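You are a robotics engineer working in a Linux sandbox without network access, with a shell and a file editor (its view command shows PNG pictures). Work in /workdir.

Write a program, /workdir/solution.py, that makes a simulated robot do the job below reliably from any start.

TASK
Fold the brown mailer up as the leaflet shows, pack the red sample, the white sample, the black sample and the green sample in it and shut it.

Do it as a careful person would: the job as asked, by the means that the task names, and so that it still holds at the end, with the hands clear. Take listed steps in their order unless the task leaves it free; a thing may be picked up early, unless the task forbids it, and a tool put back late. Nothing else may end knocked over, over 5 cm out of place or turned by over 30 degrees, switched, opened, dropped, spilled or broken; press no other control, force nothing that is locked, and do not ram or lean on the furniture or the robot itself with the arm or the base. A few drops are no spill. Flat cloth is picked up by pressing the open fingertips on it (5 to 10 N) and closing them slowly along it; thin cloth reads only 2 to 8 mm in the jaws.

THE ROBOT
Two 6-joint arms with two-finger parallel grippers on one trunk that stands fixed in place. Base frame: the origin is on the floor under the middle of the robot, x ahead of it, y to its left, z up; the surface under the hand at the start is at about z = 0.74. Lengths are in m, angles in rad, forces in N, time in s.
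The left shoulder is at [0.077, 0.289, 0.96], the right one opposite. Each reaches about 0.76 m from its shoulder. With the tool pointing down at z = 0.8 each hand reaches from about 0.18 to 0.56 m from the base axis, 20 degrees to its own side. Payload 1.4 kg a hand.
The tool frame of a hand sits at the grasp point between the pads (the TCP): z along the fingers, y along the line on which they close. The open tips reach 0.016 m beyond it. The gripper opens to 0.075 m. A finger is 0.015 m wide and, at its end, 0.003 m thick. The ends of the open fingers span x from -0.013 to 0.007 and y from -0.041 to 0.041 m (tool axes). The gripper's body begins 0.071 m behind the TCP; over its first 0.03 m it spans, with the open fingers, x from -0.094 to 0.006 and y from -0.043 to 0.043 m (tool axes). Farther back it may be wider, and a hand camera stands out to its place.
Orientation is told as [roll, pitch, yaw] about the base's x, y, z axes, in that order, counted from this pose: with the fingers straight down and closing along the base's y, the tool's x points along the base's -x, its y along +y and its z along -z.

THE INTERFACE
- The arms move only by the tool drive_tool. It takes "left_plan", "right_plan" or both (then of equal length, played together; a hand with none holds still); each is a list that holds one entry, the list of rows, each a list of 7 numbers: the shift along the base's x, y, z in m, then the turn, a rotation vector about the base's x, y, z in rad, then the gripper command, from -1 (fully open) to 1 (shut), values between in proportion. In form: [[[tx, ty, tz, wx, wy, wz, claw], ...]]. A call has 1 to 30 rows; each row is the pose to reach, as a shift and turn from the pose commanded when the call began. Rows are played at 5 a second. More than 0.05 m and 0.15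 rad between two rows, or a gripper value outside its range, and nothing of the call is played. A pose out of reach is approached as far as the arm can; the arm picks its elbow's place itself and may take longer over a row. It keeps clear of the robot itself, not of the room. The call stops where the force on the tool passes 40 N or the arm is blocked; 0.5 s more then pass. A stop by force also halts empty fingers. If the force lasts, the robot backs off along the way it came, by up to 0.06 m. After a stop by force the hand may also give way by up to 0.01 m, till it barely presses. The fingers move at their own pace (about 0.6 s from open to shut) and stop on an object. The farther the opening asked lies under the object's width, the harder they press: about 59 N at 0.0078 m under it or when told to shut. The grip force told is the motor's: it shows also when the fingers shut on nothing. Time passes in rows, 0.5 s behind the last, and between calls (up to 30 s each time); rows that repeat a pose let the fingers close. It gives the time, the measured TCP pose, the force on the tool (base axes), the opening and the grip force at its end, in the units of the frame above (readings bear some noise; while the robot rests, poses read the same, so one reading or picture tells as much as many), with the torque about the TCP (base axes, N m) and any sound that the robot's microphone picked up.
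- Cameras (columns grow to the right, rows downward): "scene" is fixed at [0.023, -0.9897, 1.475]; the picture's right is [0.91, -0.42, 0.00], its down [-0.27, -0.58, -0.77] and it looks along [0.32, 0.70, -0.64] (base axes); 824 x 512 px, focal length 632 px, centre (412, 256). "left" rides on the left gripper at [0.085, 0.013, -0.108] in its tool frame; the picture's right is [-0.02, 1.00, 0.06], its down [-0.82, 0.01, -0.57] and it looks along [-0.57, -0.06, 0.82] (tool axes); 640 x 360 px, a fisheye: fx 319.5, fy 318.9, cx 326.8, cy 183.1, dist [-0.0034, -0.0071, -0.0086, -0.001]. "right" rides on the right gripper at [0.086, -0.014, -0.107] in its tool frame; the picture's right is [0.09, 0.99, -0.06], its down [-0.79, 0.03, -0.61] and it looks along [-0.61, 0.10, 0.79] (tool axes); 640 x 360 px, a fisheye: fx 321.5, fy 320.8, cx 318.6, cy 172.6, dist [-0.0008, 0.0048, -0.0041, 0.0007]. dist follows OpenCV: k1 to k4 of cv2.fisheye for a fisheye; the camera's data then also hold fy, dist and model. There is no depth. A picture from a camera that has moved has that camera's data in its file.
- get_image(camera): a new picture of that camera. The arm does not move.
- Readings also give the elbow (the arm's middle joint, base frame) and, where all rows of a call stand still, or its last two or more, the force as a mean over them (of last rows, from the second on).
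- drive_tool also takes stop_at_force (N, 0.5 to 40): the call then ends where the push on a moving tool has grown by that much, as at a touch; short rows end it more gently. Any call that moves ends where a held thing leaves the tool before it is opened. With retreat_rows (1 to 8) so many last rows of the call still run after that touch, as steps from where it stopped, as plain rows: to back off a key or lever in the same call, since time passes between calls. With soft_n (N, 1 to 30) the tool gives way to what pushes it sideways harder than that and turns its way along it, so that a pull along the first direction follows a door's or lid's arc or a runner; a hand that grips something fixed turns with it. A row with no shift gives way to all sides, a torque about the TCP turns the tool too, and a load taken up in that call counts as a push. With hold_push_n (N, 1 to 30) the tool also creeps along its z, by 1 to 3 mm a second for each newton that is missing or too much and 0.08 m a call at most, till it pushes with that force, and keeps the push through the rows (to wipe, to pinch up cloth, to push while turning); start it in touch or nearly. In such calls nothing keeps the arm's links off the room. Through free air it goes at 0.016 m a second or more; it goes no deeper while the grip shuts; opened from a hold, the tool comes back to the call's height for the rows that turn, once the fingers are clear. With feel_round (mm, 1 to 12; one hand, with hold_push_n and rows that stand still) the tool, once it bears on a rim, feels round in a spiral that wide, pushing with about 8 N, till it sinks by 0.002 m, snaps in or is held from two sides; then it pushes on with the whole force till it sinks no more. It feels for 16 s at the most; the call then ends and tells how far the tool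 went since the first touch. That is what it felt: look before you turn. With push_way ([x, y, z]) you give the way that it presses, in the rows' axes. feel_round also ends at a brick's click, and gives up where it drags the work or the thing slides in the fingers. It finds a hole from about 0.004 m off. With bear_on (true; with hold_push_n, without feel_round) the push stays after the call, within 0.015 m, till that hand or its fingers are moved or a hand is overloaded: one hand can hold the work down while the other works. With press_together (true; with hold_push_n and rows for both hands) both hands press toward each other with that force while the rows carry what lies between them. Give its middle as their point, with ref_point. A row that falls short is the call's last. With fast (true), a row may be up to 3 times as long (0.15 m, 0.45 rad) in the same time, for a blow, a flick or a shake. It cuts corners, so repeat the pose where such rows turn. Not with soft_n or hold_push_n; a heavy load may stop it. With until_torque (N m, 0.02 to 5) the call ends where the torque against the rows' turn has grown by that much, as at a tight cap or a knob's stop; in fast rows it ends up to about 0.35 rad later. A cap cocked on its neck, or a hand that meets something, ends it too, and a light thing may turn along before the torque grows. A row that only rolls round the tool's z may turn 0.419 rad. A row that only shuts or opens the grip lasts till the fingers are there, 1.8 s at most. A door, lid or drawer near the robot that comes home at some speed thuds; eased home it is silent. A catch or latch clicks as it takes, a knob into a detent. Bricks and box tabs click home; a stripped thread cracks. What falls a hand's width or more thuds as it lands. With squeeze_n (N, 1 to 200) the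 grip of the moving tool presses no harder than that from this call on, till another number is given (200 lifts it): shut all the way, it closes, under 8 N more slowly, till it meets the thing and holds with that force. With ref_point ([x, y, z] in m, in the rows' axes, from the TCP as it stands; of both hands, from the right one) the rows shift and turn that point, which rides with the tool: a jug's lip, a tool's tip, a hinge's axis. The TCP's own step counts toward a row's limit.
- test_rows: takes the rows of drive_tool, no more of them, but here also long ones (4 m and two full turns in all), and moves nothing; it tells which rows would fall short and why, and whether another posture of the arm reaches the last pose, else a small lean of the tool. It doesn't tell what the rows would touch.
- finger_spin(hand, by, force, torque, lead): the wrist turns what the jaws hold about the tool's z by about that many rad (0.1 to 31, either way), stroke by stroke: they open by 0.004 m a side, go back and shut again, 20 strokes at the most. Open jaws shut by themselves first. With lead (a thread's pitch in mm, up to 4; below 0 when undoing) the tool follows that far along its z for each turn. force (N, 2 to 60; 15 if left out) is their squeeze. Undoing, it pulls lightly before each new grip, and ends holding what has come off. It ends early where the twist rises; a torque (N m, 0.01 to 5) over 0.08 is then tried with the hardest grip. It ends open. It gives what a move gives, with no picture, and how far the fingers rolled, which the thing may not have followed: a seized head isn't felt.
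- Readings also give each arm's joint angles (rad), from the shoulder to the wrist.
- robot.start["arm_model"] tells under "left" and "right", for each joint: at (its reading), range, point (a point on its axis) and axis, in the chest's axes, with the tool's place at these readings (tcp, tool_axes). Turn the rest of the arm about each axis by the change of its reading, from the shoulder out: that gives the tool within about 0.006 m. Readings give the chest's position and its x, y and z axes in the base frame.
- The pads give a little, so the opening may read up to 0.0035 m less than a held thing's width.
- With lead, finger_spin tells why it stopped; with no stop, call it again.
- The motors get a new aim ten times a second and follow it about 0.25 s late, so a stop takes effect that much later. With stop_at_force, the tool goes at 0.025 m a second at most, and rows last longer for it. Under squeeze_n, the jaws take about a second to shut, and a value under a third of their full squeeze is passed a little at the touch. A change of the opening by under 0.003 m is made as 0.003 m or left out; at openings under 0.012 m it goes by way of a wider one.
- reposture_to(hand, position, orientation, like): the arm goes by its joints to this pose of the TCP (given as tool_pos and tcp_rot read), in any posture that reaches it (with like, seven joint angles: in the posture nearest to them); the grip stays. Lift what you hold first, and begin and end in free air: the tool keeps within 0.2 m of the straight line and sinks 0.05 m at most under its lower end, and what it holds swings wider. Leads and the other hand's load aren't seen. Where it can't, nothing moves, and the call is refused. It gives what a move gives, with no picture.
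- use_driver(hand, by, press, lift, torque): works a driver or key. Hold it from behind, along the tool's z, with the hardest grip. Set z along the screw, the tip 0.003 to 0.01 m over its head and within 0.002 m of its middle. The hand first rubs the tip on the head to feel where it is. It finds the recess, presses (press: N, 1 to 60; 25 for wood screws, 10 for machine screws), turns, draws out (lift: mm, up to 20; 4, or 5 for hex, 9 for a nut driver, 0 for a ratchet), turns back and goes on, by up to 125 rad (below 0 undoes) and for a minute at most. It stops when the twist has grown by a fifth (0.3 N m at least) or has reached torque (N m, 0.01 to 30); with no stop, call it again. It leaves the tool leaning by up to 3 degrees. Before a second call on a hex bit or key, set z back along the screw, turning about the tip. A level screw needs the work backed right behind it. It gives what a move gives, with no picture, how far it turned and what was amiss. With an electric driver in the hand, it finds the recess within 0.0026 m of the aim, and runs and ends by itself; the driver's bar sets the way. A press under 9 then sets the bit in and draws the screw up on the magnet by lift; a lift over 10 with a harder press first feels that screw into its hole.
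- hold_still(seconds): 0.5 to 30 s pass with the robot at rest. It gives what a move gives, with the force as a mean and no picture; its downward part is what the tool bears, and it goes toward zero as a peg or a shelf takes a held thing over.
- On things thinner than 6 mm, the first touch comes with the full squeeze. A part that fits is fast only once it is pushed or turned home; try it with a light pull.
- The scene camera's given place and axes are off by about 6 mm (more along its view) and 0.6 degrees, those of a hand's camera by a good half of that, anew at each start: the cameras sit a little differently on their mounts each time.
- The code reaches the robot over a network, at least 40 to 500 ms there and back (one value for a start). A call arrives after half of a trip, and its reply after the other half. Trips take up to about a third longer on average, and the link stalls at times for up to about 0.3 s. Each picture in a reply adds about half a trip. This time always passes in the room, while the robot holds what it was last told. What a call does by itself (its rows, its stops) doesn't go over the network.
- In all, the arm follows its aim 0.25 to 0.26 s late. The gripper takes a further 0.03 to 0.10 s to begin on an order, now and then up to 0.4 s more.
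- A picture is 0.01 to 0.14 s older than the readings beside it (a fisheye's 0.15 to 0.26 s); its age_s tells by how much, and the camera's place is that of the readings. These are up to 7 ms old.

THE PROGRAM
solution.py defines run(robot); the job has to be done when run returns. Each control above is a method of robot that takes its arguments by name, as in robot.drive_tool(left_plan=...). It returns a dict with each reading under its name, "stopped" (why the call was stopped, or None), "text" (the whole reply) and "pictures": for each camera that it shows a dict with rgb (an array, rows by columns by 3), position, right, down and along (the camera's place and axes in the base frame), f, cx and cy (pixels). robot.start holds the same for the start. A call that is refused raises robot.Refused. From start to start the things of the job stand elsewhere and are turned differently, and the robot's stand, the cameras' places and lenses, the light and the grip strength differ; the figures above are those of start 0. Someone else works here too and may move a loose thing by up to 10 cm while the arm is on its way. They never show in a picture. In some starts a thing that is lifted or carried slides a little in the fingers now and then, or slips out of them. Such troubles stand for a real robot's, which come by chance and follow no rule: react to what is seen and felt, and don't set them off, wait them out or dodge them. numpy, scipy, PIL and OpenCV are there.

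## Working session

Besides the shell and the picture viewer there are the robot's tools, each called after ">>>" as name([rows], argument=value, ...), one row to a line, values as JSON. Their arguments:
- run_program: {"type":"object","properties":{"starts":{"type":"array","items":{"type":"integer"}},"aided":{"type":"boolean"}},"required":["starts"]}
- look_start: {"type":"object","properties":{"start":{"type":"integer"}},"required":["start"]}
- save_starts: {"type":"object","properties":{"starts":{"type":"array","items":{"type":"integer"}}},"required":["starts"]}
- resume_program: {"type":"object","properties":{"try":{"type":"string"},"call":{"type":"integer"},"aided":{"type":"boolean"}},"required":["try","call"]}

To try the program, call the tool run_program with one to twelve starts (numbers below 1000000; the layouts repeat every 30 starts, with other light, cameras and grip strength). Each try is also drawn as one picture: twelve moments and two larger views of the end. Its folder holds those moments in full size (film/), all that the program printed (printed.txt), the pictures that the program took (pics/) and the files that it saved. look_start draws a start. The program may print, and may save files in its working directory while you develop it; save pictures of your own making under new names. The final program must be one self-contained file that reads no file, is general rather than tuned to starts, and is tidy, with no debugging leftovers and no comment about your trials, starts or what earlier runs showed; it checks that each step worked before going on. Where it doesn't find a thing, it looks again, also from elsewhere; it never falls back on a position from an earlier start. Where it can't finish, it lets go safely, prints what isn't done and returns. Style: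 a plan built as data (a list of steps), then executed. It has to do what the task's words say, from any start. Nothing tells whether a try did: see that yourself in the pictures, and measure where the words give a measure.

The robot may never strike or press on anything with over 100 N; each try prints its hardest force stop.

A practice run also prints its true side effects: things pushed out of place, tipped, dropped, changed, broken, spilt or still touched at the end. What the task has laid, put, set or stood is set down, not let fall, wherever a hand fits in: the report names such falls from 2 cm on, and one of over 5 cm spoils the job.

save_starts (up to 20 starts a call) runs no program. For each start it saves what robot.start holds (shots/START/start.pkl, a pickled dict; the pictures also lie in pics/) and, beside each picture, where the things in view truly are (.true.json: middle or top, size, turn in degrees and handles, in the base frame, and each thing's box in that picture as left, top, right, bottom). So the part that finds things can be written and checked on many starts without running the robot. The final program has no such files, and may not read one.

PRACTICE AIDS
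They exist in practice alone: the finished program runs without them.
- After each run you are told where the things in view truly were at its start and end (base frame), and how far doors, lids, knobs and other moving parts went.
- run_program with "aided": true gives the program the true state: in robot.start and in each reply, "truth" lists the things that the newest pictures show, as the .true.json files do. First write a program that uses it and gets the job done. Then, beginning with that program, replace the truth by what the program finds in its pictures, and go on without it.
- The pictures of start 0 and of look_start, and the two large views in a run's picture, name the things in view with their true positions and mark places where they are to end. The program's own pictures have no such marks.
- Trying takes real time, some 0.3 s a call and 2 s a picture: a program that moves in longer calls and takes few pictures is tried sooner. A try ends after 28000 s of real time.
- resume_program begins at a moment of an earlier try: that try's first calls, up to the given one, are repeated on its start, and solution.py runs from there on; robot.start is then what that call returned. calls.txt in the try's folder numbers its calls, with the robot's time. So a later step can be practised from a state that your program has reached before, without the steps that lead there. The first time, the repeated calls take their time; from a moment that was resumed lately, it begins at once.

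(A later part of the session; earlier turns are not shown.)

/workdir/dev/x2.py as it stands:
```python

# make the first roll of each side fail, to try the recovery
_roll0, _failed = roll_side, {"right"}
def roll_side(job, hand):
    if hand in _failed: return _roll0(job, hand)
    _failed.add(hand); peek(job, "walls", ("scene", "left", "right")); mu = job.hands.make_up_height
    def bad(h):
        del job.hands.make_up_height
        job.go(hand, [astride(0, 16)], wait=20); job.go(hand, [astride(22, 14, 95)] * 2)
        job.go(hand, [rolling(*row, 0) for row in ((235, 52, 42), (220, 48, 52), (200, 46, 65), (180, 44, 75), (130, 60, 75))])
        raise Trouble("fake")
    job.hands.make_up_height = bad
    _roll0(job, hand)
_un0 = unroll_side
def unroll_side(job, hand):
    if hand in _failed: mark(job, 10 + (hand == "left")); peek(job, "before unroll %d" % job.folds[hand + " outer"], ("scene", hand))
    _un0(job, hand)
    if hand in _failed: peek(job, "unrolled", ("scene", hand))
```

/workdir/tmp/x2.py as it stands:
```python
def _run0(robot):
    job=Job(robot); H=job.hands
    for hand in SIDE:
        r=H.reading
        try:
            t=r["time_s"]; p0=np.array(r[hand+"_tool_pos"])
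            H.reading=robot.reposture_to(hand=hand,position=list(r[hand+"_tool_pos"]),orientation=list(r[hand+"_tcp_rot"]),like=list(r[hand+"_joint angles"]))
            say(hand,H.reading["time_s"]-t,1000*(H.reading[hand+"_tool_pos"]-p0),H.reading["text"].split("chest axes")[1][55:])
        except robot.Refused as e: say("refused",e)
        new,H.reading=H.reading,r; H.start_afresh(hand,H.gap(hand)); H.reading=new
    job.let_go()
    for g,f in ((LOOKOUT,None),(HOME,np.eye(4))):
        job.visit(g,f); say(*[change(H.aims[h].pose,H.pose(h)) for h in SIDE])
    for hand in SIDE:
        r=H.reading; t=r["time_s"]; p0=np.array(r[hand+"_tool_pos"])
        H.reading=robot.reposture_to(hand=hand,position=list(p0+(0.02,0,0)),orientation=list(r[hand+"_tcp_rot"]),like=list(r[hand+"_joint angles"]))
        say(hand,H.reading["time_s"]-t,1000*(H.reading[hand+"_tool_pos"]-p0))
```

```bash
cd /workdir && cat src/60_fold.py
```

```text
# ---------------------------------------------------------------- folding the box

EAR_AT = {"front": -90, "back": 82}


def pin(place, attitude, force):
    return [aim((*place, z), attitude, force=(0, 0, -push)) for z, push in ((80, 0), (8, 0), (2, 0), (2, force))]


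def pin_blank(job, hand):
    """Hold the blank down with this hand, unless it does so already, and see where it lies."""
    if job.hands.aims[hand].wrench[2] > -20:
        job.visit(LOOKOUT, hands=[OTHER[hand]])
        job.go(hand, pin((0, 30), tilt(25), 24))
        job.locate(job.look([OTHER[hand], "scene"]), lying_flat(job))


def lying_flat(job):
    return [name for name, pose in panel_poses(job.folds).items() if np.allclose(pose, np.eye(4))]


def round_crease(x, y, z, angle, radius, inward, push=0, down=0, rise=0, lean=0, gap=0, point=(2, -3, 16)):
    """A fingertip on a circle about a crease that runs along x, pushing toward the crease."""
    return aim((x, y + radius * cos(angle), z + radius * sin(angle) + rise), tilt(inward, lean), gap, point,
               (0, -push * cos(angle), -down - push * sin(angle)))


def pry(at, length, inward, follow, top, rise):
    """Push on a flat panel's cut edge, and lift it by friction while the finger tips along with it."""
    path = [at(0, length + 7, inward, rise=height) for height in (60, 25, 10, 3)]
    for out, push, down in ((6, 0, 2), (0, 5, 2.5), (0, 2, 6), (0, 6, 5)):
        path += [at(0, length + out, inward, push, down)] * 3
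    path += [at(0, length, inward, 6, 1), at(2, length, inward, 6)]
    return path + [at(angle, length, inward - follow * angle, 6, rise=rise * min(1, angle / 30))
                   for angle in np.linspace(7, top, 6)]


def fold_ear(job, hand, end):
    """Pry an ear off the table, slide under it and fold it right over, so that it springs back to upright."""
    pin_blank(job, OTHER[hand])
    x = EAR_AT[end]
    edge = partial(round_crease, x, 100, -CARD / 2, lean=4 * (end == "back"))

    def under(angle, radius=44, down=0, point=(2, -3, 16)):
        return round_crease(x, 100, 0, angle, radius, np.interp(angle, (30, 110), (45, 0)), 0, down, 0, x / 8, 0, point)

    job.go(hand, pry(edge, 60, 3, 0.46, 50, 0) + [edge(50, 73, -20), edge(25, 76, 20), under(7, 74, point=(2, 3, 16))])
    job.go(hand, [under(5, 66), under(6, 58), under(8, 50), under(17, 47),
                  *map(under, (35, 60, 85, 110, 135, 152, 161, 166, 169)), under(171, down=1.5), under(172, down=3.5),
                  *[under(174, down=6)] * 3, *map(under, (160, 135, 110)), under(100, 80)])
    job.folds[f"{hand} {end} ear"] = 88


def ear_stands(job, hand, end):
    job.visit(LOOKOUT, hands=[hand])
    return job.gauge(job.look([hand, "scene"]), f"{hand} {end} ear", 0, 104, 8) > 60


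def curl_side(job, hand):
    """Bend the end of a side up a little, so that a finger can get under it later."""
    pin_blank(job, OTHER[hand])
    edge = partial(round_crease, -30, 168, -CARD / 2, gap=WIDEST, point=(2, WIDEST / 2, 16))
    job.go(hand, pry(edge, 66, 6, 0.6, 62, 8), wait=1)
    job.go(hand, [edge(62, 80, -31, rise=8), edge(40, 96, 0, rise=40)])
    job.folds[f"{hand} top"] = 8


def side_curls(job, hand):
    job.visit(LOOKOUT, hands=[hand])
    return job.gauge(job.look([hand, "scene"]), f"{hand} top", 0, 30, 2) > 8


def on_ear(end, wall, lean, gap=0, rise=0, ear=88, down=0, torque=0):
    """The fingers on an upright ear of the front or back wall, by which they turn that wall."""
    way, reach, height = (1, 42, 39) if end == "back" else (-1, 28, 42)
    bend = turn(y=-way * wall) @ turn(x=ear - 90)
    return aim(carry(shift(64 * way, 100) @ bend, (reach * way, 0, height)), bend @ tilt(0, lean), gap, (0, 0, 4 + rise),
               (0, 0, -down), (0, -way * torque, 0))


# The hand's lean against the wall, the angle to bend the wall to, and the seconds there.
STROKES = {"front": [(10, 40, 2), (38, 68, 2), (60, 88, 8)], "back": [(4, 52, 2), (-18, 74, 2)]}


def kept(end, angle, seconds):
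    """The angle that a wall keeps after it was held at this one. The lid weighs on the back wall."""
    return (angle - (8 if end == "front" else 20)) * np.interp(seconds, (2, 8), (0.58, 0.63))


def within_reach(job, end, lean, top):
    """The lean and the angle of a stroke, cut down to what the trunk and the wrist leave room for."""
    def pose(wall, lean):
        return placed(job.eyes.mailer(), on_ear(end, wall, lean), SIDE["right"]).pose

    lean -= sum(job.eyes.before_trunk("right", pose(job.folds[end], lean - less), 30) < -2 for less in range(15))
    return lean, top - sum(job.eyes.joints("right", pose(top - less, lean))[1] < 4 for less in range(10))


def lift_wall(job, end, lean, top, seconds):
    start = job.folds[end]
    at = partial(on_ear, end, lean=lean)
    ear = 76 if end == "back" else 72
    job.go("right", [on_ear(end, start, lean + 7 * (end == "back"), 30, 45), at(start, gap=30)] + [at(start)] * 3)
    job.holds_card("right", f"{end} ear")
    job.go("right", [at(start + (top - start) * share, ear=88 + (ear - 88) * min(1, 1.5 * share), down=3, torque=220)
                     for share in np.linspace(0.1, 1, 5)], wait=seconds)


def crease_walls(job):
    """Bend the front and back walls up by their right ears, a stroke at a time, till they keep a slant."""
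    job.go("right", [aim((-90, 120, 120), gap=30)])
    for end, strokes in STROKES.items():
        for lean, top, seconds in strokes:
            if job.folds[end] < kept(end, top, seconds) - 8:
                lean, top = within_reach(job, end, lean, top)
                lift_wall(job, end, lean, top, seconds)
                rest = job.folds[end] = kept(end, top, seconds)
                at = partial(on_ear, end, rest, lean)
                job.go("right", [on_ear(end, (top + rest) / 2, lean, ear=82), at(), at(30), at(30), at(30, 30)])


def on_ears(wall, rise=0, push=0, down=0):
    """The slanting edge of one open finger on the front ear."""
    place = carry(shift(-64, 100, rise) @ turn(y=wall), (-58, 0, 26))
    return aim(place, tilt(42, 0, 90), 66, (-16, 36.5, -3.3), (push, 0, -down))


def across_ears(gap, down):
    """The slanting edges of both fingers on the ears of the upright walls. Closing draws the walls in."""
    return aim((0, 100, 58), tilt(42, 0, 90), gap, (-16, 0, -3.3), (0, 0, -down))


def stand_walls(job):
    """Stand both walls up, and leave the left hand holding them by their ears."""
    lift_wall(job, "back", -30, 87, 0)
    back = partial(on_ear, "back", 87, -30)
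    job.go("right", [back(ear=76, down=12, torque=220)])
    job.go("left", [aim((-12, 8, z), tilt(22, 24)) for z in (2, 100)] + [aim((-40, 100, 120), tilt(30, 0, 45), 66)])
    for push in (4, 5, 6):
        job.go("left", [on_ears(55, 35)], wait=0.2)
        slant = job.gauge(job.look(["left"]), "front", 36, 60, 2)
        job.go("left", [on_ears(slant, 12), on_ears(slant, 5), on_ears(slant, 2), on_ears(slant + 1, 0, push / 2, 3),
                        on_ears(slant + 4, 0, push, 6), on_ears(slant + 16, 0, push - 1, 8), on_ears(78, 0, push - 2, 9),
                        on_ears(86, 0, 0.5, 11), on_ears(90, 0, 0, 13)], wait=0.4)
        if norm(job.hands.shortfall("left")[:2]) < 12:
            break
        job.go("left", [on_ears(80), on_ears(70, 35)])
    else:
        raise Trouble("the front wall does not come up")
    job.go("left", [across_ears(66, 20), across_ears(62, 20)], wait=0.4)
    job.go("right", [back(ear=80), back(ear=95), back(ear=92), back(30, ear=92), back(30, ear=92), back(30, 50, ear=92),
                     aim((-8, 200, 125), tilt(20, 30))])
    job.folds.update(front=90, back=90)
    views = job.look(["left"])
    for end in EAR_AT:
        need(job.gauge(views, end, 30, 90, 20) > 80, f"the {end} wall has sprung back")


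def astride(gap, z, y=99.7, down=0):
    return aim((-8, y, z), tilt(0, 27), gap, force=(0, 0, -down))


def pushing(y, z, inward, lean, gap=0, force=(0, 0, 0)):
    """The tip of the inner finger at a place beside or over a side."""
    return aim((-8, y, z), tilt(inward) @ tilt(0, lean), gap, (2, -gap / 2 - 2, 15), force)


def raising(angle, radius, *rest):
    return pushing(103 + radius * cos(angle) + 2 * sin(angle), radius * sin(angle) - 2 * cos(angle), *rest)


def rolling(angle, radius, gap, push=2):
    return pushing(98 + radius * cos(angle) + 2 * sin(angle), 65 + radius * sin(angle) - 2 * cos(angle), 0, 27, gap,
                   (0, -push * sin(angle), push * cos(angle)))


def side_folds(hand, *angles):
    return {f"{hand} {part}": angle for part, angle in zip(("outer", "top", "inner"), angles)}


def unroll_side(job, hand):
    """If a side has sprung back half rolled, open it and hold it flat for a while."""
    if job.folds[f"{hand} inner"] > 45:
        path = [pushing(*row, 20) for row in ((52, 130, 20), (52, 64, 20), (110, 64, 5), (160, 38, 0), (190, 34, 0),
                                              (204, 18, 0), (208, 8, 0), (208, 3, 0))]
        job.go(hand, path + [pushing(208, 2, 0, 20, 0, (0, 0, -8))], wait=10)
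        job.go(hand, path[:3:-1] + [pushing(160, 50, 0, 20), pushing(150, 120, 0, 20)])
        job.folds.update(side_folds(hand, 12, 18, 28))


def roll_side(job, hand):
    """Raise a side, roll it over the ears, pinch it flat and press its tabs home."""
    path = [pushing(*row, 10) for row in ((244, 110, 12), (243, 18, 12), (242, 10, 14), (240, 7, 16), (230, 7, 22), (220, 7, 26))]
    path += [raising(18.5, 113, 28, 10), raising(40, 105, 32, 20)]
    if job.folds[f"{hand} inner"] < 15:
        path += [raising(65, 98, 25, 27, 20), raising(80, 102, 15, 27, 45), raising(92, 106, 8, 27, 70)]
        path += [rolling(*row) for row in ((115, 42, 75), (140, 42, 75), (160, 42, 75), (180, 44, 72), (180, 44, 72),
                                           (180, 44, 72), (200, 46, 65), (220, 48, 52))]
    else:  # its creases have gone soft, so the outer finger has to keep the outer wall up
        path += [pushing(y, z, inward, 27, gap) for y, z, inward, gap in (
            (163, 46, 32, 0), (148, 46, 30, 0), (128, 56, 30, 0), (104, 66, 30, 0), (78, 83, 30, 30), (62, 80, 30, 48),
            (60, 62, 18, 46), (62, 42, 8, 42))]
    job.go(hand, path + [rolling(235, 52, 42, 0), astride(36, 12, 88, 3), astride(34, 10, 90, 3)], wait=0.4)
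    for _ in range(4):
        job.hands.make_up_height(hand)
        job.go(hand, [astride(0, 9)], wait=1)
        if 5 < job.hands.gap(hand) < 16:
            job.go(hand, [astride(0, 9)] * 4 + [astride(0, 9, down=18), astride(0, 4, down=25)], wait=0.8, squeeze=10)
            if "click" in job.hands.heard:
                break
        job.go(hand, [astride(0, 4), *[astride(22, 4, 95)] * 2, astride(22, 11, 95)], wait=0.4, squeeze=FULL_SQUEEZE)
    else:
        job.go(hand, [rolling(*row, 0) for row in ((235, 52, 42), (220, 48, 52), (200, 46, 65), (180, 44, 75), (130, 60, 75))])
        raise Trouble(f"the tabs of the {hand} side have not clicked home")
    job.go(hand, [astride(0, 4, down=2), *[astride(30, 4, 97)] * 2, astride(30, 85, 97)], squeeze=FULL_SQUEEZE)
    job.folds.update(side_folds(hand, 90, 90, 90))


def press_side(job, hand):
    """Lay the slanting edges of both fingers across the top of a side, and bear down on it."""
    def on_top(rise, down=0):
        return aim((-10, 98, 66 + rise), tilt(38, 0, 90), 58, (-16, 0, -3.3), (0, 0, -down))

    job.go(hand, [on_top(25), on_top(5), on_top(0), on_top(0, 10)])
    need(job.hands.shortfall(hand)[2] < 15, f"the {hand} side does not stand")
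    job.go(hand, [on_top(0, 24)], wait=0.4)


def lock_first_side(job):
    job.visit(LOOKOUT)
    job.go("left", pin((-12, 8), tilt(22, 24), 15))
    unroll_side(job, "right")
    crease_walls(job)
    stand_walls(job)
    roll_side(job, "right")
    press_side(job, "right")
    job.go("left", [on_ears(90), on_ears(90, 30), aim((-20, 180, 120), tilt(22, 10, 45))])


def lock_second_side(job):
    press_side(job, "right")
    unroll_side(job, "left")
    roll_side(job, "left")
    press_side(job, "left")


def side_stands(hand, job):
    """Tell a locked side from one that lies flat or has sprung half open; the walls spring back with the first."""
    slants = grid((0, 18, 35, 51), (0, 20, 32, 44)) if hand == "right" else [(90, 90)]
    loose = [{**side_folds(hand, *angles), "front": front, "back": back}
             for angles in ((0, 16, 6), (12, 18, 28), (14, 34, 64), (48, 38, 62)) for front, back in slants]
    job.inspect(loose + [{**side_folds(hand, 90, 90, 90), "front": 90, "back": 90}])
    return job.folds[f"{hand} outer"] > 80


def at_berth(job, leeway):
    return all(abs(job.eyes.spot - job.berth) < leeway * np.array([5, 10, 2.5]))


def berth_box(job, leeway=1):
    """Take the box by a side and slide it to where both hands reach its lid."""
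    for _ in range(4):
        if at_berth(job, leeway):
            return
        hand = "left" if job.eyes.spot[1] + job.berth[1] > 0 else "right"
        job.visit(HOME, np.eye(4), [OTHER[hand]])
        job.go(hand, [astride(40, 100), astride(40, 32), astride(0, 32)], wait=0.8, squeeze=SQUEEZE)
        job.eyes.state[Eyes.SPOT] = job.berth
        job.go(hand, [astride(0, 33)], speed=60, wait=0.2)
        job.go(hand, [astride(40, 32)] * 3 + [astride(40, 100)], squeeze=FULL_SQUEEZE)
        job.inspect()
    raise Trouble("the box does not follow the hand")
```

```bash
cd /workdir && dev/build from=079_start4:179 last=11 dev/x2.py && cat src/80_plan.py src/50_job.py && cat dev/o
```

```text
resume runs/079_start4 179 step 10
# ---------------------------------------------------------------- the plan

Step = namedtuple("Step", "name act check arguments", defaults=[None, ()])
TRIES = 4


def make_plan():
    plan = [Step("find the mailer and the samples", survey),
            Step("move samples out of the way", make_room),
            Step("slide the mailer between the hands", slide_blank),
            Step("look at the mailer closely", calibrate)]
    for hand in SIDE:
        plan += [Step(f"fold the {hand} {end} ear", fold_ear, ear_stands, (hand, end)) for end in EAR_AT]
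        plan += [Step(f"curl the {hand} side", curl_side, side_curls, (hand,))]
    plan += [Step("stand the walls up and lock the right side", lock_first_side, partial(side_stands, "right")),
             Step("lock the left side", lock_second_side, partial(side_stands, "left")),
             Step("set the box straight for packing", berth_box)]
    plan += [Step(f"pack the {colour} sample", pack, is_packed, (colour,)) for colour in COLOURS]
    return plan + [Step("set the box straight for shutting", berth_box),
                   Step("fold the wings and the flap", crease_lid, lid_creased),
                   Step("shut the lid", shut_lid, lid_is_shut)]


def carry_out(job, step):
    """Do a step and check it. After trouble let go, see how things stand and try again."""
    for attempt in range(TRIES):
        try:
            if not (attempt and step.check and step.check(job, *step.arguments)):
                step.act(job, *step.arguments)
                need(not step.check or step.check(job, *step.arguments), "it does not look done")
            return True
        except Trouble as trouble:
            print(f"{step.name}: {trouble}")
            job.let_go()
    return False


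def run(robot):
    job, plan = Job(robot), make_plan()
    for index, step in enumerate(plan):
        if not carry_out(job, step):
            print("Not done:", "; ".join(step.name for step in plan[index:]))
            return
    print("The mailer is folded, packed and shut.")
# ---------------------------------------------------------------- the job and what is known about it

CAMERAS = ("left", "right", "scene")
HOME = aim((260, 270, 930), gap=WIDEST)
LOOKOUT = aim((-70, 125, 170), tilt(0, 8, -10), WIDEST)
SURVEY = [aim(place, tilt(*attitude), WIDEST) for place, attitude in (
    ((250, 300, 970), (0, 0, 0)), ((260, 100, 970), (0, 0, 0)), ((400, 170, 950), (0, 0, 60)),
    ((350, 150, 880), (40, 0, 85)), ((330, 100, 860), (25, 0, 0)), ((380, 200, 940), (0, 0, -80)))]
SEARCH = [HOME, aim((400, 260, 920), tilt(0, 10, 30), WIDEST), aim((330, 200, 930), tilt(0, 15, -40), WIDEST)]
CLOSE_UPS = [aim(place, tilt(*attitude), WIDEST) for place, attitude in (
    ((-20, 160, 70), (45, 5, 0)), ((20, 130, 110), (55, 0, 88)), ((-70, 130, 60), (0, 0, 0)),
    ((0, 130, 50), (-10, 27, 0)), ((-10, 170, 130), (25, 5, -75)))]
ANYWHERE = grid(np.arange(170, 760, 14), np.arange(-640, 641, 14), np.arange(0, 180, 45))
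NEARBY = grid(range(-24, 25, 8), range(-24, 25, 8), range(-24, 25, 12))


class Job:
    def __init__(self, robot):
        self.eyes = Eyes()
        self.hands = Hands(robot, self.eyes)
        self.folds = dict.fromkeys(PANELS, 0)
        self.samples, self.packed, self.upturned = {}, {}, {}
        self.table = self.route = self.berth = None

    def go(self, hand, path, other=None, **options):
        """Lead a hand along aims in the mailer's frame, and the other hand along other if that is given."""
        paths = {hand: path, OTHER[hand]: other}
        self.hands.move({hand: [placed(self.eyes.mailer(), goal, SIDE[hand]) for goal in path]
                         for hand, path in paths.items() if path}, **options)

    def visit(self, goal, frame=None, hands=SIDE):
        """Swing the hands through free air to an aim in a frame, the mailer's unless one is given."""
        frame = self.eyes.mailer() if frame is None else frame
        pressing = {hand: self.hands.aims[hand] for hand in hands if self.hands.aims[hand].wrench.any()}
        if pressing:
            self.hands.move({hand: [Aim(shift(z=rise) @ goal.pose, goal.gap, np.zeros(6)) for rise in (0, 5, 15, 60)]
                             for hand, goal in pressing.items()})
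        self.hands.move({hand: self.hands.swing(hand, placed(frame, goal, SIDE[hand])) for hand in hands}, 220, 0.2)

    def look(self, cameras=CAMERAS):
        views = [self.hands.view(camera) for camera in cameras]
        self.eyes.develop(views)
        return views

    def locate(self, views, panels=PANELS):
        """Bring the mailer's place up to date by the outline of these panels."""
        before = self.eyes.spot
        share = self.eyes.fit(views, self.folds, panels)
        if share < 0.55:
            first = self.eyes.spot
            for view in views:
                view.slack = np.zeros(6)
            self.eyes.develop(views)
            around = before + grid(np.arange(-120, 121, 20), np.arange(-120, 121, 20), np.arange(-40, 41, 10))
            self.eyes.state[Eyes.SPOT] = self.eyes.seek(views, self.folds, around, (10, 10, 5))[0]
            again = self.eyes.fit(views, self.folds, panels, (30, 20, 12, 8, 5, 3, 3))
            if again < max(share, 0.3):
                self.eyes.state[Eyes.SPOT] = first if share > 0.3 else before
            need(max(share, again) > 0.3, "the mailer was not seen")

    def inspect(self, shapes=({},)):
        """Look at the box from the lookout. Bring its place up to date, and its folds by the likeliest of the shapes."""
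        self.visit(LOOKOUT)
        views = self.look()
        self.folds.update(self.eyes.likeliest(views, self.folds, shapes))
        self.locate(views, BODY)
        self.folds.update(self.eyes.likeliest(views, self.folds, shapes))
        return views

    def nearer_hand(self, spot):
        return "left" if spot[1] > self.berth[1] else "right"

    def gauge(self, views, name, low, high, step=4):
        """Bring the angle of a crease up to date."""
        self.folds.update(self.eyes.likeliest(views, self.folds, [{name: angle} for angle in range(low, high + 1, step)]))
        return self.folds[name]

    def spy(self, views, colour, spots=ANYWHERE, step=(6, 6, 18)):
        """Note where a sample lies on the table, either way up, if the views show it near one of the spots."""
        self.samples.pop(colour, None)
        spot, match = find_sample(views, colour, self.eyes.table, spots, step)
        if match > (0.29 if colour == "white" else 0.15):
            self.samples[colour], self.upturned[colour] = spot, False
        elif self.table:
            views = [view.without(view.silhouette(self.eyes.mailer(), self.folds)) for view in views]
            free = np.minimum(self.table.room(spots), self.table.inset(spots))
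            spot, match = find_upturned(views, self.eyes.table, spots[free >= min(free.max(), 10)], step)
            if match > 0.5:
                self.samples[colour], self.upturned[colour] = spot, True
        return colour in self.samples

    def spy_closely(self, hand, colour, spot):
        """As spy, with the camera of a hand that hovers over the spot, and in the light that is there."""
        views = self.look([hand])
        around = grid(range(-60, 61, 5), range(-60, 61, 5), [self.eyes.table])
        views[0].balance(palest(views, lay_out(spot, around)[0], 60))
        return self.spy(views, colour, spot + NEARBY, (4, 4, 8))

    def holds_card(self, hand, name):
        need(0.7 < self.hands.gap(hand) < 6, f"the {name} is not in the fingers")

    def let_go(self):
        """Stop pressing, open, draw the fingers out and go home, as far as each of that can be done."""
        slack = {hand: Aim(self.hands.pose(hand), goal.gap, np.zeros(6)) for hand, goal in self.hands.aims.items()}
        loose = {hand: goal._replace(gap=max(goal.gap, min(self.hands.gap(hand) + 30, WIDEST)))
                 for hand, goal in slack.items()}
        with suppress(Trouble):
            self.hands.move({hand: [slack[hand]] + [loose[hand]] * 3 for hand in SIDE}, squeeze=FULL_SQUEEZE)
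        for hand, goal in loose.items():
            poses = [goal.pose @ shift(z=-back) for back in (0, 20, 50, 80, 110)]
            poses = [goal.pose] + [pose for pose in poses if self.eyes.joints(hand, pose)[1] > 1]
            poses.append(shift(z=max(self.eyes.table + 130 - poses[-1][2, 3], 0)) @ poses[-1])
            with suppress(Trouble):
                self.hands.move({hand: [goal._replace(pose=pose) for pose in poses]}, 100)
        for hand in SIDE:
            with suppress(Trouble):
                self.visit(HOME, np.eye(4), [hand])


# ---------------------------------------------------------------- finding things


def survey(job):
    """Find the flat blank and the samples, learn the arms' errors and map the table."""
    eyes, views = job.eyes, []
    for goal in SURVEY:
        job.visit(goal, np.eye(4))
        views += [job.hands.view(camera) for camera in (SIDE if views else CAMERAS)]
    eyes.fit_mounts(views)
    eyes.develop(views)
    places = np.arange(220, 620, 30), np.arange(-300, 301, 30)
    guesses = [eyes.seek(views, {}, grid(*places, np.arange(yaw, yaw + 60, 15)), (15, 15, 7))
               for yaw in range(-150, 180, 60)]
    for spot, _ in sorted(guesses, key=lambda guess: -guess[1]):
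        eyes.state[Eyes.SPOT] = *spot[:2], wrap(spot[2])
        if eyes.fit(views, {}, spans=(40, 30, 20, 12, 8, 5, 3, 3), learn=True) > 0.6:
            break
    else:
        raise Trouble("the flat mailer was not seen")
    for colour in COLOURS:
        job.spy(views, colour)
    take_stock(job)
    job.table = Table(views, eyes.mailer(), list(job.samples.values()))


def take_stock(job):
    """Look all over the table, from one place after another, for the samples whose place is not known."""
    views = []
    missing = [colour for colour in COLOURS if colour not in {**job.samples, **job.packed}]
    for goal in SEARCH:
        if missing:
            job.visit(goal, np.eye(4))
            views += job.look()
            missing = [colour for colour in missing if not job.spy(views, colour)]
    need(not missing, f"the {' and the '.join(missing)} sample cannot be seen")


#!/bin/bash
# dev/o [run] [all]: anomalies in out.txt of a run (all its starts)
cd /workdir; r=${1:-$(ls -d runs/*/ | sort | tail -1 | sed 's,runs/,,; s,_.*,,')}; date +%H:%M
for d in $(ls -dv runs/${r}_*); do echo "== ${d#runs/}"; if [ -n "$2" ]; then cat $d/out.txt; else grep -v "heard: click, click\|gauge .* top\|^real\|Not done" $d/out.txt | awk '/^#/{if(f)print substr($0,1,30); f=0; l=$0; next}{print; f=1} END{print l}' | cut -c1-150; fi; done
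```

>>> resume_program(try="079_start4", call=179, aided=true)

```text
start 4: the program ran to its end; ended at 793 s after 192 calls; force stops 2, the hardest at 43 N; side effects: none; picture: runs/083_start4/film.png
truly, at the start (base frame, m): brown mailer middle [0.285, 0.037, 0.732], turned -86.0 degrees; red sample middle [0.247, -0.27, 0.739], turned -11.0 degrees; brown mailer inside top [0.289, 0.037, 0.733], turned -86.0 degrees; white sample middle [0.402, -0.172, 0.739], turned -16.0 degrees; black sample middle [0.559, 0.238, 0.739], turned -161.0 degrees; green sample middle [0.372, 0.416, 0.739], turned -46.0 degrees; brown mailer left back ear middle [0.37, 0.171, 0.732], turned to 0.0 degrees (shut 90.0, open 0.0); brown mailer left wall top middle [0.274, 0.206, 0.732], turned to 0.0 degrees (shut 90.0, open 0.0); brown mailer right outer wall middle [0.293, -0.098, 0.732], turned to 0.0 degrees (shut 90.0, open 0.0); brown mailer left outer wall middle [0.276, 0.171, 0.732], turned to 0.0 degrees (shut 90.0, open 0.0); brown mailer left inner wall middle [0.272, 0.24, 0.732], turned to 0.0 degrees (shut 90.0, open 0.0); brown mailer right front ear middle [0.199, -0.098, 0.732], turned to -0.0 degrees (shut 90.0, open 0.0); brown mailer right wall top middle [0.295, -0.133, 0.732], turned to 0.0 degrees (shut 90.0, open 0.0); brown mailer right inner wall middle [0.297, -0.167, 0.732], turned to 0.0 degrees (shut 90.0, open 0.0); brown mailer left lid wing middle [0.468, 0.164, 0.732], turned to 0.0 degrees (shut 90.0, open 0.0); brown mailer front wall middle [0.189, 0.031, 0.732], turned to 0.0 degrees (shut 90.0, open 0.0)
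truly, at the end (base frame, m): brown mailer middle [0.386, 0.075, 0.732], turned -83.0 degrees; red sample middle [0.247, -0.27, 0.739], turned -11.0 degrees; brown mailer inside top [0.39, 0.076, 0.733], turned -83.0 degrees; white sample middle [0.426, -0.316, 0.739], turned -16.0 degrees; black sample middle [0.562, 0.332, 0.739], turned -161.0 degrees; green sample middle [0.476, 0.386, 0.739], turned -46.0 degrees; brown mailer left front ear middle [0.314, 0.17, 0.773], turned to 83.1 degrees (shut 90.0, open 0.0); brown mailer left inner wall middle [0.361, 0.275, 0.746], turned to 6.9 degrees (shut 90.0, open 0.0); brown mailer left wall top middle [0.365, 0.244, 0.733], turned to 16.5 degrees (shut 90.0, open 0.0); brown mailer left outer wall middle [0.369, 0.209, 0.732], turned to 0.1 degrees (shut 90.0, open 0.0); brown mailer left back ear middle [0.437, 0.183, 0.774], turned to 88.4 degrees (shut 90.0, open 0.0); brown mailer right inner wall middle [0.406, -0.078, 0.802], turned to 30.2 degrees (shut 90.0, open 0.0); brown mailer front wall middle [0.304, 0.065, 0.757], turned to 53.4 degrees (shut 90.0, open 0.0); brown mailer left lid wing middle [0.523, 0.209, 0.822], turned to 0.0 degrees (shut 90.0, open 0.0); brown mailer right wall top middle [0.406, -0.082, 0.768], turned to 37.6 degrees (shut 90.0, open 0.0); brown mailer right front ear middle [0.34, -0.032, 0.773], turned to 88.7 degrees (shut 90.0, open 0.0)
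truly, parts that move: brown mailer left back ear turns from 90 (shut) to 0 (open) degrees: 0 at the start, 0 to 94.7 on the way, 88.4 at the end; brown mailer left wall top turns from 90 (shut) to 0 (open) degrees: 0 at the start, 0 to 16.5 on the way, 16.5 at the end; brown mailer right outer wall turns from 90 (shut) to 0 (open) degrees: 0 at the start, 0 to 91.2 on the way, 31.2 at the end; brown mailer left outer wall turns from 90 (shut) to 0 (open) degrees: 0 at the start, 0 to 0.6 on the way, 0.1 at the end; brown mailer left inner wall turns from 90 (shut) to 0 (open) degrees: 0 at the start, 0 to 6.9 on the way, 6.9 at the end; brown mailer right front ear turns from 90 (shut) to 0 (open) degrees: -0 at the start, -0 to 105.6 on the way, 88.7 at the end; brown mailer right wall top turns from 90 (shut) to 0 (open) degrees: 0 at the start, -5.2 to 80.4 on the way, 37.6 at the end; brown mailer right inner wall turns from 90 (shut) to 0 (open) degrees: 0 at the start, 0 to 85.2 on the way, 30.2 at the end
stand the walls up and lock the right side: stopped in row 2 (right ha
stand the walls up and lock the right side: the tabs of the right side
stand the walls up and lock the right side: stopped in row 2 (right ha
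stand the walls up and lock the right side: the tabs of the right side
Not done: stand the walls up and lock the right side; lock the left side
```

```bash
cd /workdir && dev/o "" all; cat dev/hook.py
```

```text
18:06
== 083_start4
#187 416s   .before unroll 48 g0/75 | [382  67   3 733] err[ 4.   0.8 -0.2  0.6] F53 B45 lfe89 lbe86 lT16 lI7 rfe89 rbe86 rO48 rT44 rI58
#193 435s   .unrolled g0/0 | [382  67   3 733] err[ 4.   0.8 -0.2  0.6] rO12 rT9 rI21
   #211 stopped in row 2 (right hand): the force on the tool passed its limit at 41 N (t
!! stand the walls up and lock the right side: stopped in row 2 (right hand): the force on th
#226 498s   .before unroll 48 g0/73 | [383  67   2 733] err[ 4.3  0.3 -0.2  0.6] lbe90 rfe86 rbe90 rO51 rT36 rI35
#232 517s   .unrolled g0/0 | [383  67   2 733] err[ 4.3  0.3 -0.2  0.6] rO11 rT14 rI16
!! stand the walls up and lock the right side: the tabs of the right side have not clicked ho
#283 609s   .before unroll 48 g0/75 | [385  61   4 733] err[4.6 0.4 0.3 0.6] lfe84 lbe85 rfe89 rO51 rT33 rI41
#289 628s   .unrolled g0/0 | [385  61   4 733] err[4.6 0.4 0.3 0.6] rO11 rT13 rI17
   #307 stopped in row 2 (right hand): the force on the tool passed its limit at 43 N (t
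!! stand the walls up and lock the right side: stopped in row 2 (right hand): the force on th
   fit 0.66 [382.1  72.1   3.6]
#322 690s   .before unroll 48 g0/75 | [382  72   4 733] err[ 5.1 -6.9 -0.4  0.6] lfe90 lbe89 rO37 rT27 rI31
#328 709s   .unrolled g0/0 | [382  72   4 733] err[ 5.1 -6.9 -0.4  0.6] rO11 rT14 rI16
!! stand the walls up and lock the right side: the tabs of the right side have not clicked ho
#371 793s 10 stand the walls up and l | [382  72   4 733] err[-3.9 -2.9 -3.4  0.6] lfe83 rO31 rT38 rI30
!! Not done: stand the walls up and lock the right side; lock the left side
real 533s cpu 4s


# ================================================================ development hook
import pickle as _pk, base64 as _b64, time as _time, zlib as _z, traceback as _tb
np.set_printoptions(precision=1, suppress=True, linewidth=200)
_OUT = []
def say(*a):
    _OUT.append(" ".join(map(str, a))); open("out.txt", "w").write("\n".join(_OUT) + "\n")
_print = print
def print(*a):
    say("!!", *[str(x)[:90] for x in a]); _print(*[str(x)[:70] for x in a])
_ABBR = {"front wall": "F", "back wall": "B", "lid": "LID", "tuck flap": "TK"}
for _h in SIDE:
    for _k, _v in (("lid wing", "W"), ("front ear", "fe"), ("back ear", "be"), ("outer wall", "O"), ("wall top", "T"), ("inner wall", "I")):
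        _ABBR[f"{_h} {_k}"] = _h[0] + _v
class _Spy:
    def __init__(s, robot):
        s.r, s.start, s.Refused, s.n, s.T, s.age, s.log, s.t = robot, robot.start, robot.Refused, _N0, {}, {}, [], 0; s.note("start", {**robot.start, "text": ""})
    def note(s, name, d):
        for t in d.get("truth", []): s.T[t["name"]] = t; s.age[t["name"]] = s.n
        s.t = d.get("time_s", s.t)
        e = {k: v for k, v in d.items() if k not in ("pictures", "arm_model")}; e["n"] = s.n; e["call"] = name
        e["where"] = " ".join([f.name for f in _tb.extract_stack() if "solution" in f.filename and f.name not in ("note", "g", "play", "move", "go", "view", "run", "carry_out", "<listcomp>", "<dictcomp>")][-1:])
        e["pictures"] = {c: {**p, "rgb": cv2.imencode(".jpg", np.uint8(p["rgb"]), [1, 97, cv2.IMWRITE_JPEG_SAMPLING_FACTOR, cv2.IMWRITE_JPEG_SAMPLING_FACTOR_444])[1]} for c, p in (d.get("pictures") or {}).items()}
        j = getattr(s, "job", None)
        if j: e.update(state=j.eyes.state.copy(), folds=dict(j.folds), white=dict(j.eyes.white))
        s.log.append(e)
        for line in d.get("text", "").split("\n"):
            if re.search("heard|leant|out of reach|stopped in", line): say("   #%d" % s.n, line[:80])
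    def __getattr__(s, name):
        f = getattr(s.r, name)
        def g(**k):
            d = f(**k); s.n += 1; s.note(name, d); return d
        return g
def _true(job, name="brown mailer"):
    t = job.hands.robot.T.get(name)
    return None if t is None else np.r_[np.multiply(t["centre"][:2], 1000), wrap(t["yaw"] + 90 * (name == "brown mailer")), t["centre"][2] * 1000]
def _status(job, tag):
    r = job.hands.robot; t = _true(job); o = "#%d %.0fs %s | %s" % (r.n, r.t, tag, np.int32(np.round(job.eyes.state[-4:])))
    if t is not None and r.n - r.age["brown mailer"] < 4: d = job.eyes.state[-4:] - t; d[2] = wrap(d[2]); o += " err%s" % d
    A = {a: round(r.T["brown mailer " + k]["now"]) for k, a in _ABBR.items() if r.n - r.age.get("brown mailer " + k, -9) < 4}
    o += "".join(" %s%d" % (a, v) for a, v in A.items() if abs(v - _SEEN.get(a, 0)) > 2)
    _SEEN.update({a: v for a, v in A.items() if abs(v - _SEEN.get(a, 0)) > 2}); say(o)
_SEEN = {}
def peek(job, tag, cameras=("scene",)):
    for c in cameras: job.hands.robot.get_image(camera=c)
    _status(job, "  ." + tag + " g%.0f/%.0f" % (job.hands.gap("left"), job.hands.gap("right")))
def _wrap(cls, name, after):
    f = getattr(cls, name)
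    def g(self, *a, **k):
        out = f(self, *a, **k); after(self, out, *a, **k); return out
    setattr(cls, name, g)
def _after_spy(job, out, views, colour, *a, **k):
    t = _true(job, colour + " sample"); s = job.samples.get(colour)
    if not out or t is None or norm(s[:2] - t[:2]) > 4 or abs(wrap(s[2] - t[2], 180)) > 5: say("   spy", colour, out, s, "true", t)
def _after_fit(eyes, out, *a, **k):
    if out < 0.7: say("   fit %.2f" % out, eyes.spot)
def _after_gauge(job, out, views, name, *a, **k):
    key = {"front": "front wall", "back": "back wall", "flap": "tuck flap"}.get(name, name.replace("outer", "outer wall").replace("top", "wall top").replace("inner", "inner wall").replace("wing", "lid wing"))
    t = job.hands.robot.T.get("brown mailer " + key)
    if t is None or abs(t["now"] - out) > 6: say("   gauge", name, out, "true", t and t["now"])
_wrap(Job, "spy", _after_spy); _wrap(Eyes, "fit", _after_fit); _wrap(Job, "gauge", _after_gauge)
def _freeze(job):
    d = {k: v for k, v in vars(job).items() if k not in ("eyes", "hands", "table")}
    h = {k: v for k, v in vars(job.hands).items() if k not in ("robot", "eyes", "reading")}; h["aims"] = {k: tuple(v) for k, v in h["aims"].items()}
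    t = job.table and {k: np.float16(v) if k == "distances" else v for k, v in vars(job.table).items() if k != "bare"}
    return _pk.dumps((d, vars(job.eyes), h, t))
def _thaw(job, blob):
    d, e, h, t = _pk.loads(blob); vars(job).update(d); vars(job.eyes).update(e); job.hands.move({k: [Aim(*v)] for k, v in h["aims"].items()})
    if t: job.table = Table.__new__(Table); vars(job.table).update(t); job.table.distances = np.float64(job.table.distances)
_STATES = {}
def mark(job, index):
    _STATES[job.hands.robot.n] = index, _freeze(job)
class _Halt(BaseException): pass
_Job0, _plan0, _carry0, _run0 = Job, make_plan, carry_out, run
def Job(robot):
    job = robot.job = _Job0(robot)
    if _BLOB: _thaw(job, _z.decompress(_b64.b64decode(_BLOB)))
    return job
def make_plan():
    return _plan0()[_FIRST:_LAST]
def carry_out(job, step):
    names = [s.name for s in _plan0()]; index = names.index(step.name) if step.name in names else -1
    mark(job, index); ok = _carry0(job, step); _status(job, "%d %s" % (index, step.name[:24])); mark(job, index + 1); return ok
def run(robot):
    spy = _Spy.__new__(_Spy); spy.job = None; spy.__init__(robot); t0 = _time.time()
    try: _run0(spy)
    except _Halt: say("halt")
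    except Exception: say(_tb.format_exc()[-900:])
    say("real %.0fs cpu %.0fs" % (_time.time() - t0, _time.process_time()))
    _pk.dump(spy.log, open("log.pkl", "wb")); _pk.dump(_STATES, open("states.pkl", "wb"))
```

View /workdir/runs/083_start4/film.png

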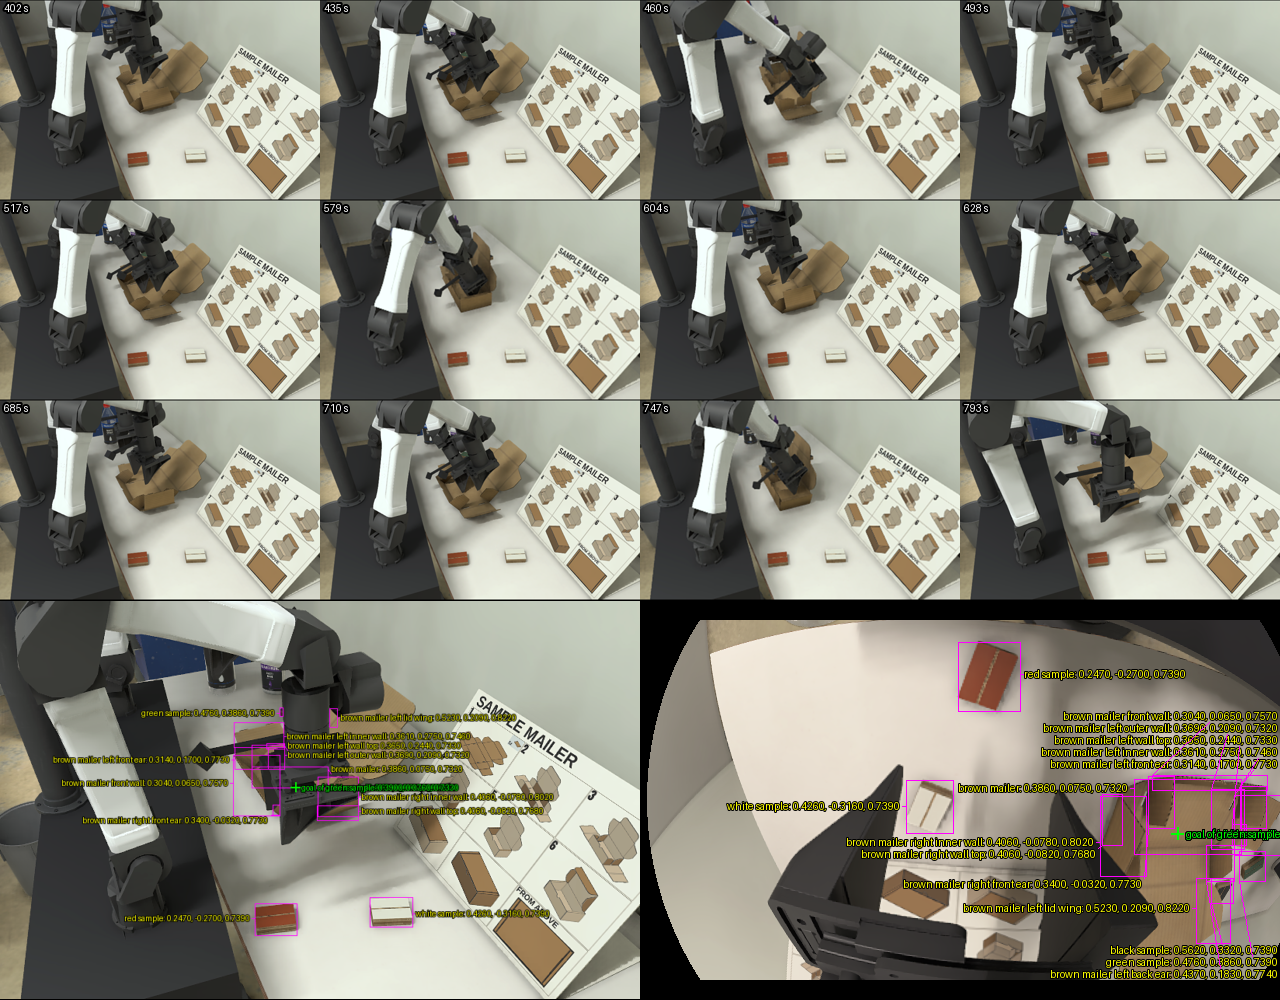

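```bash
cd /workdir && dev/tr 083 205 212; dev/tr 083 248 266
```

```text
205 roll_side R -5,-69,60 g36 F-12,-1,31  | rI29 rT73 lfe98 rO91 rfe100 rbe122
206 roll_side R -4,-69,61 g36 F-10,-2,27  |
207 make_up_h  | rI26 rT76 rfe106 F86
208 make_up_h R -5,-69,58 g36 F-12,-1,31  |
209 make_up_h R -6,-69,58 g36 F-12,-4,34  | rI22 rT80
210 make_up_h  |
211 roll_side L -8,66,69 g62 R -2,-74,69 g25 F0,2,7 stopped in row 2 (right hand): the force on the tool passed its limit  | rI40 rT56 lfe91 rO88 rfe94 rbe105 F76
212 start_afr  |

248 make_up_h R -5,-69,57 g33 F-10,-2,33  | rbe122
249 make_up_h  |
250 roll_side R 3,-79,59 g0 F-9,-1,23  | rI47
251 roll_side L -3,73,59 g62 F-4,0,22 R 8,-61,57 g22 F-5,1,14  | rT65 rbe117 B91
252 make_up_h R 8,-61,57 g22 F-6,-1,17  | rI50
253 make_up_h  |
254 make_up_h  | rI53 rbe114
255 make_up_h L -3,73,59 g62 F-1,-1,21 R 7,-62,54 g22 F-4,-1,21  |
256 roll_side R 9,-78,32 g0  | rI85 rbe90
257 roll_side R 6,-67,25 g22 F3,6,-1  | rT74
258 make_up_h R 6,-67,24 g22 F1,5,2  |
259 make_up_h  |
260 make_up_h R 5,-67,24 g22 F1,4,5  |
261 make_up_h  |
262 roll_side R 1,-77,18 g0 F1,4,2  |
263 roll_side R 1,-66,21 g22  |
264 make_up_h R 1,-66,21 g22 F2,6,0  |
265 make_up_h R 1,-67,20 g22 F0,4,4  |
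266 make_up_h  |
```

```bash
cd /workdir && dev/build && echo built
```

```text
built
```

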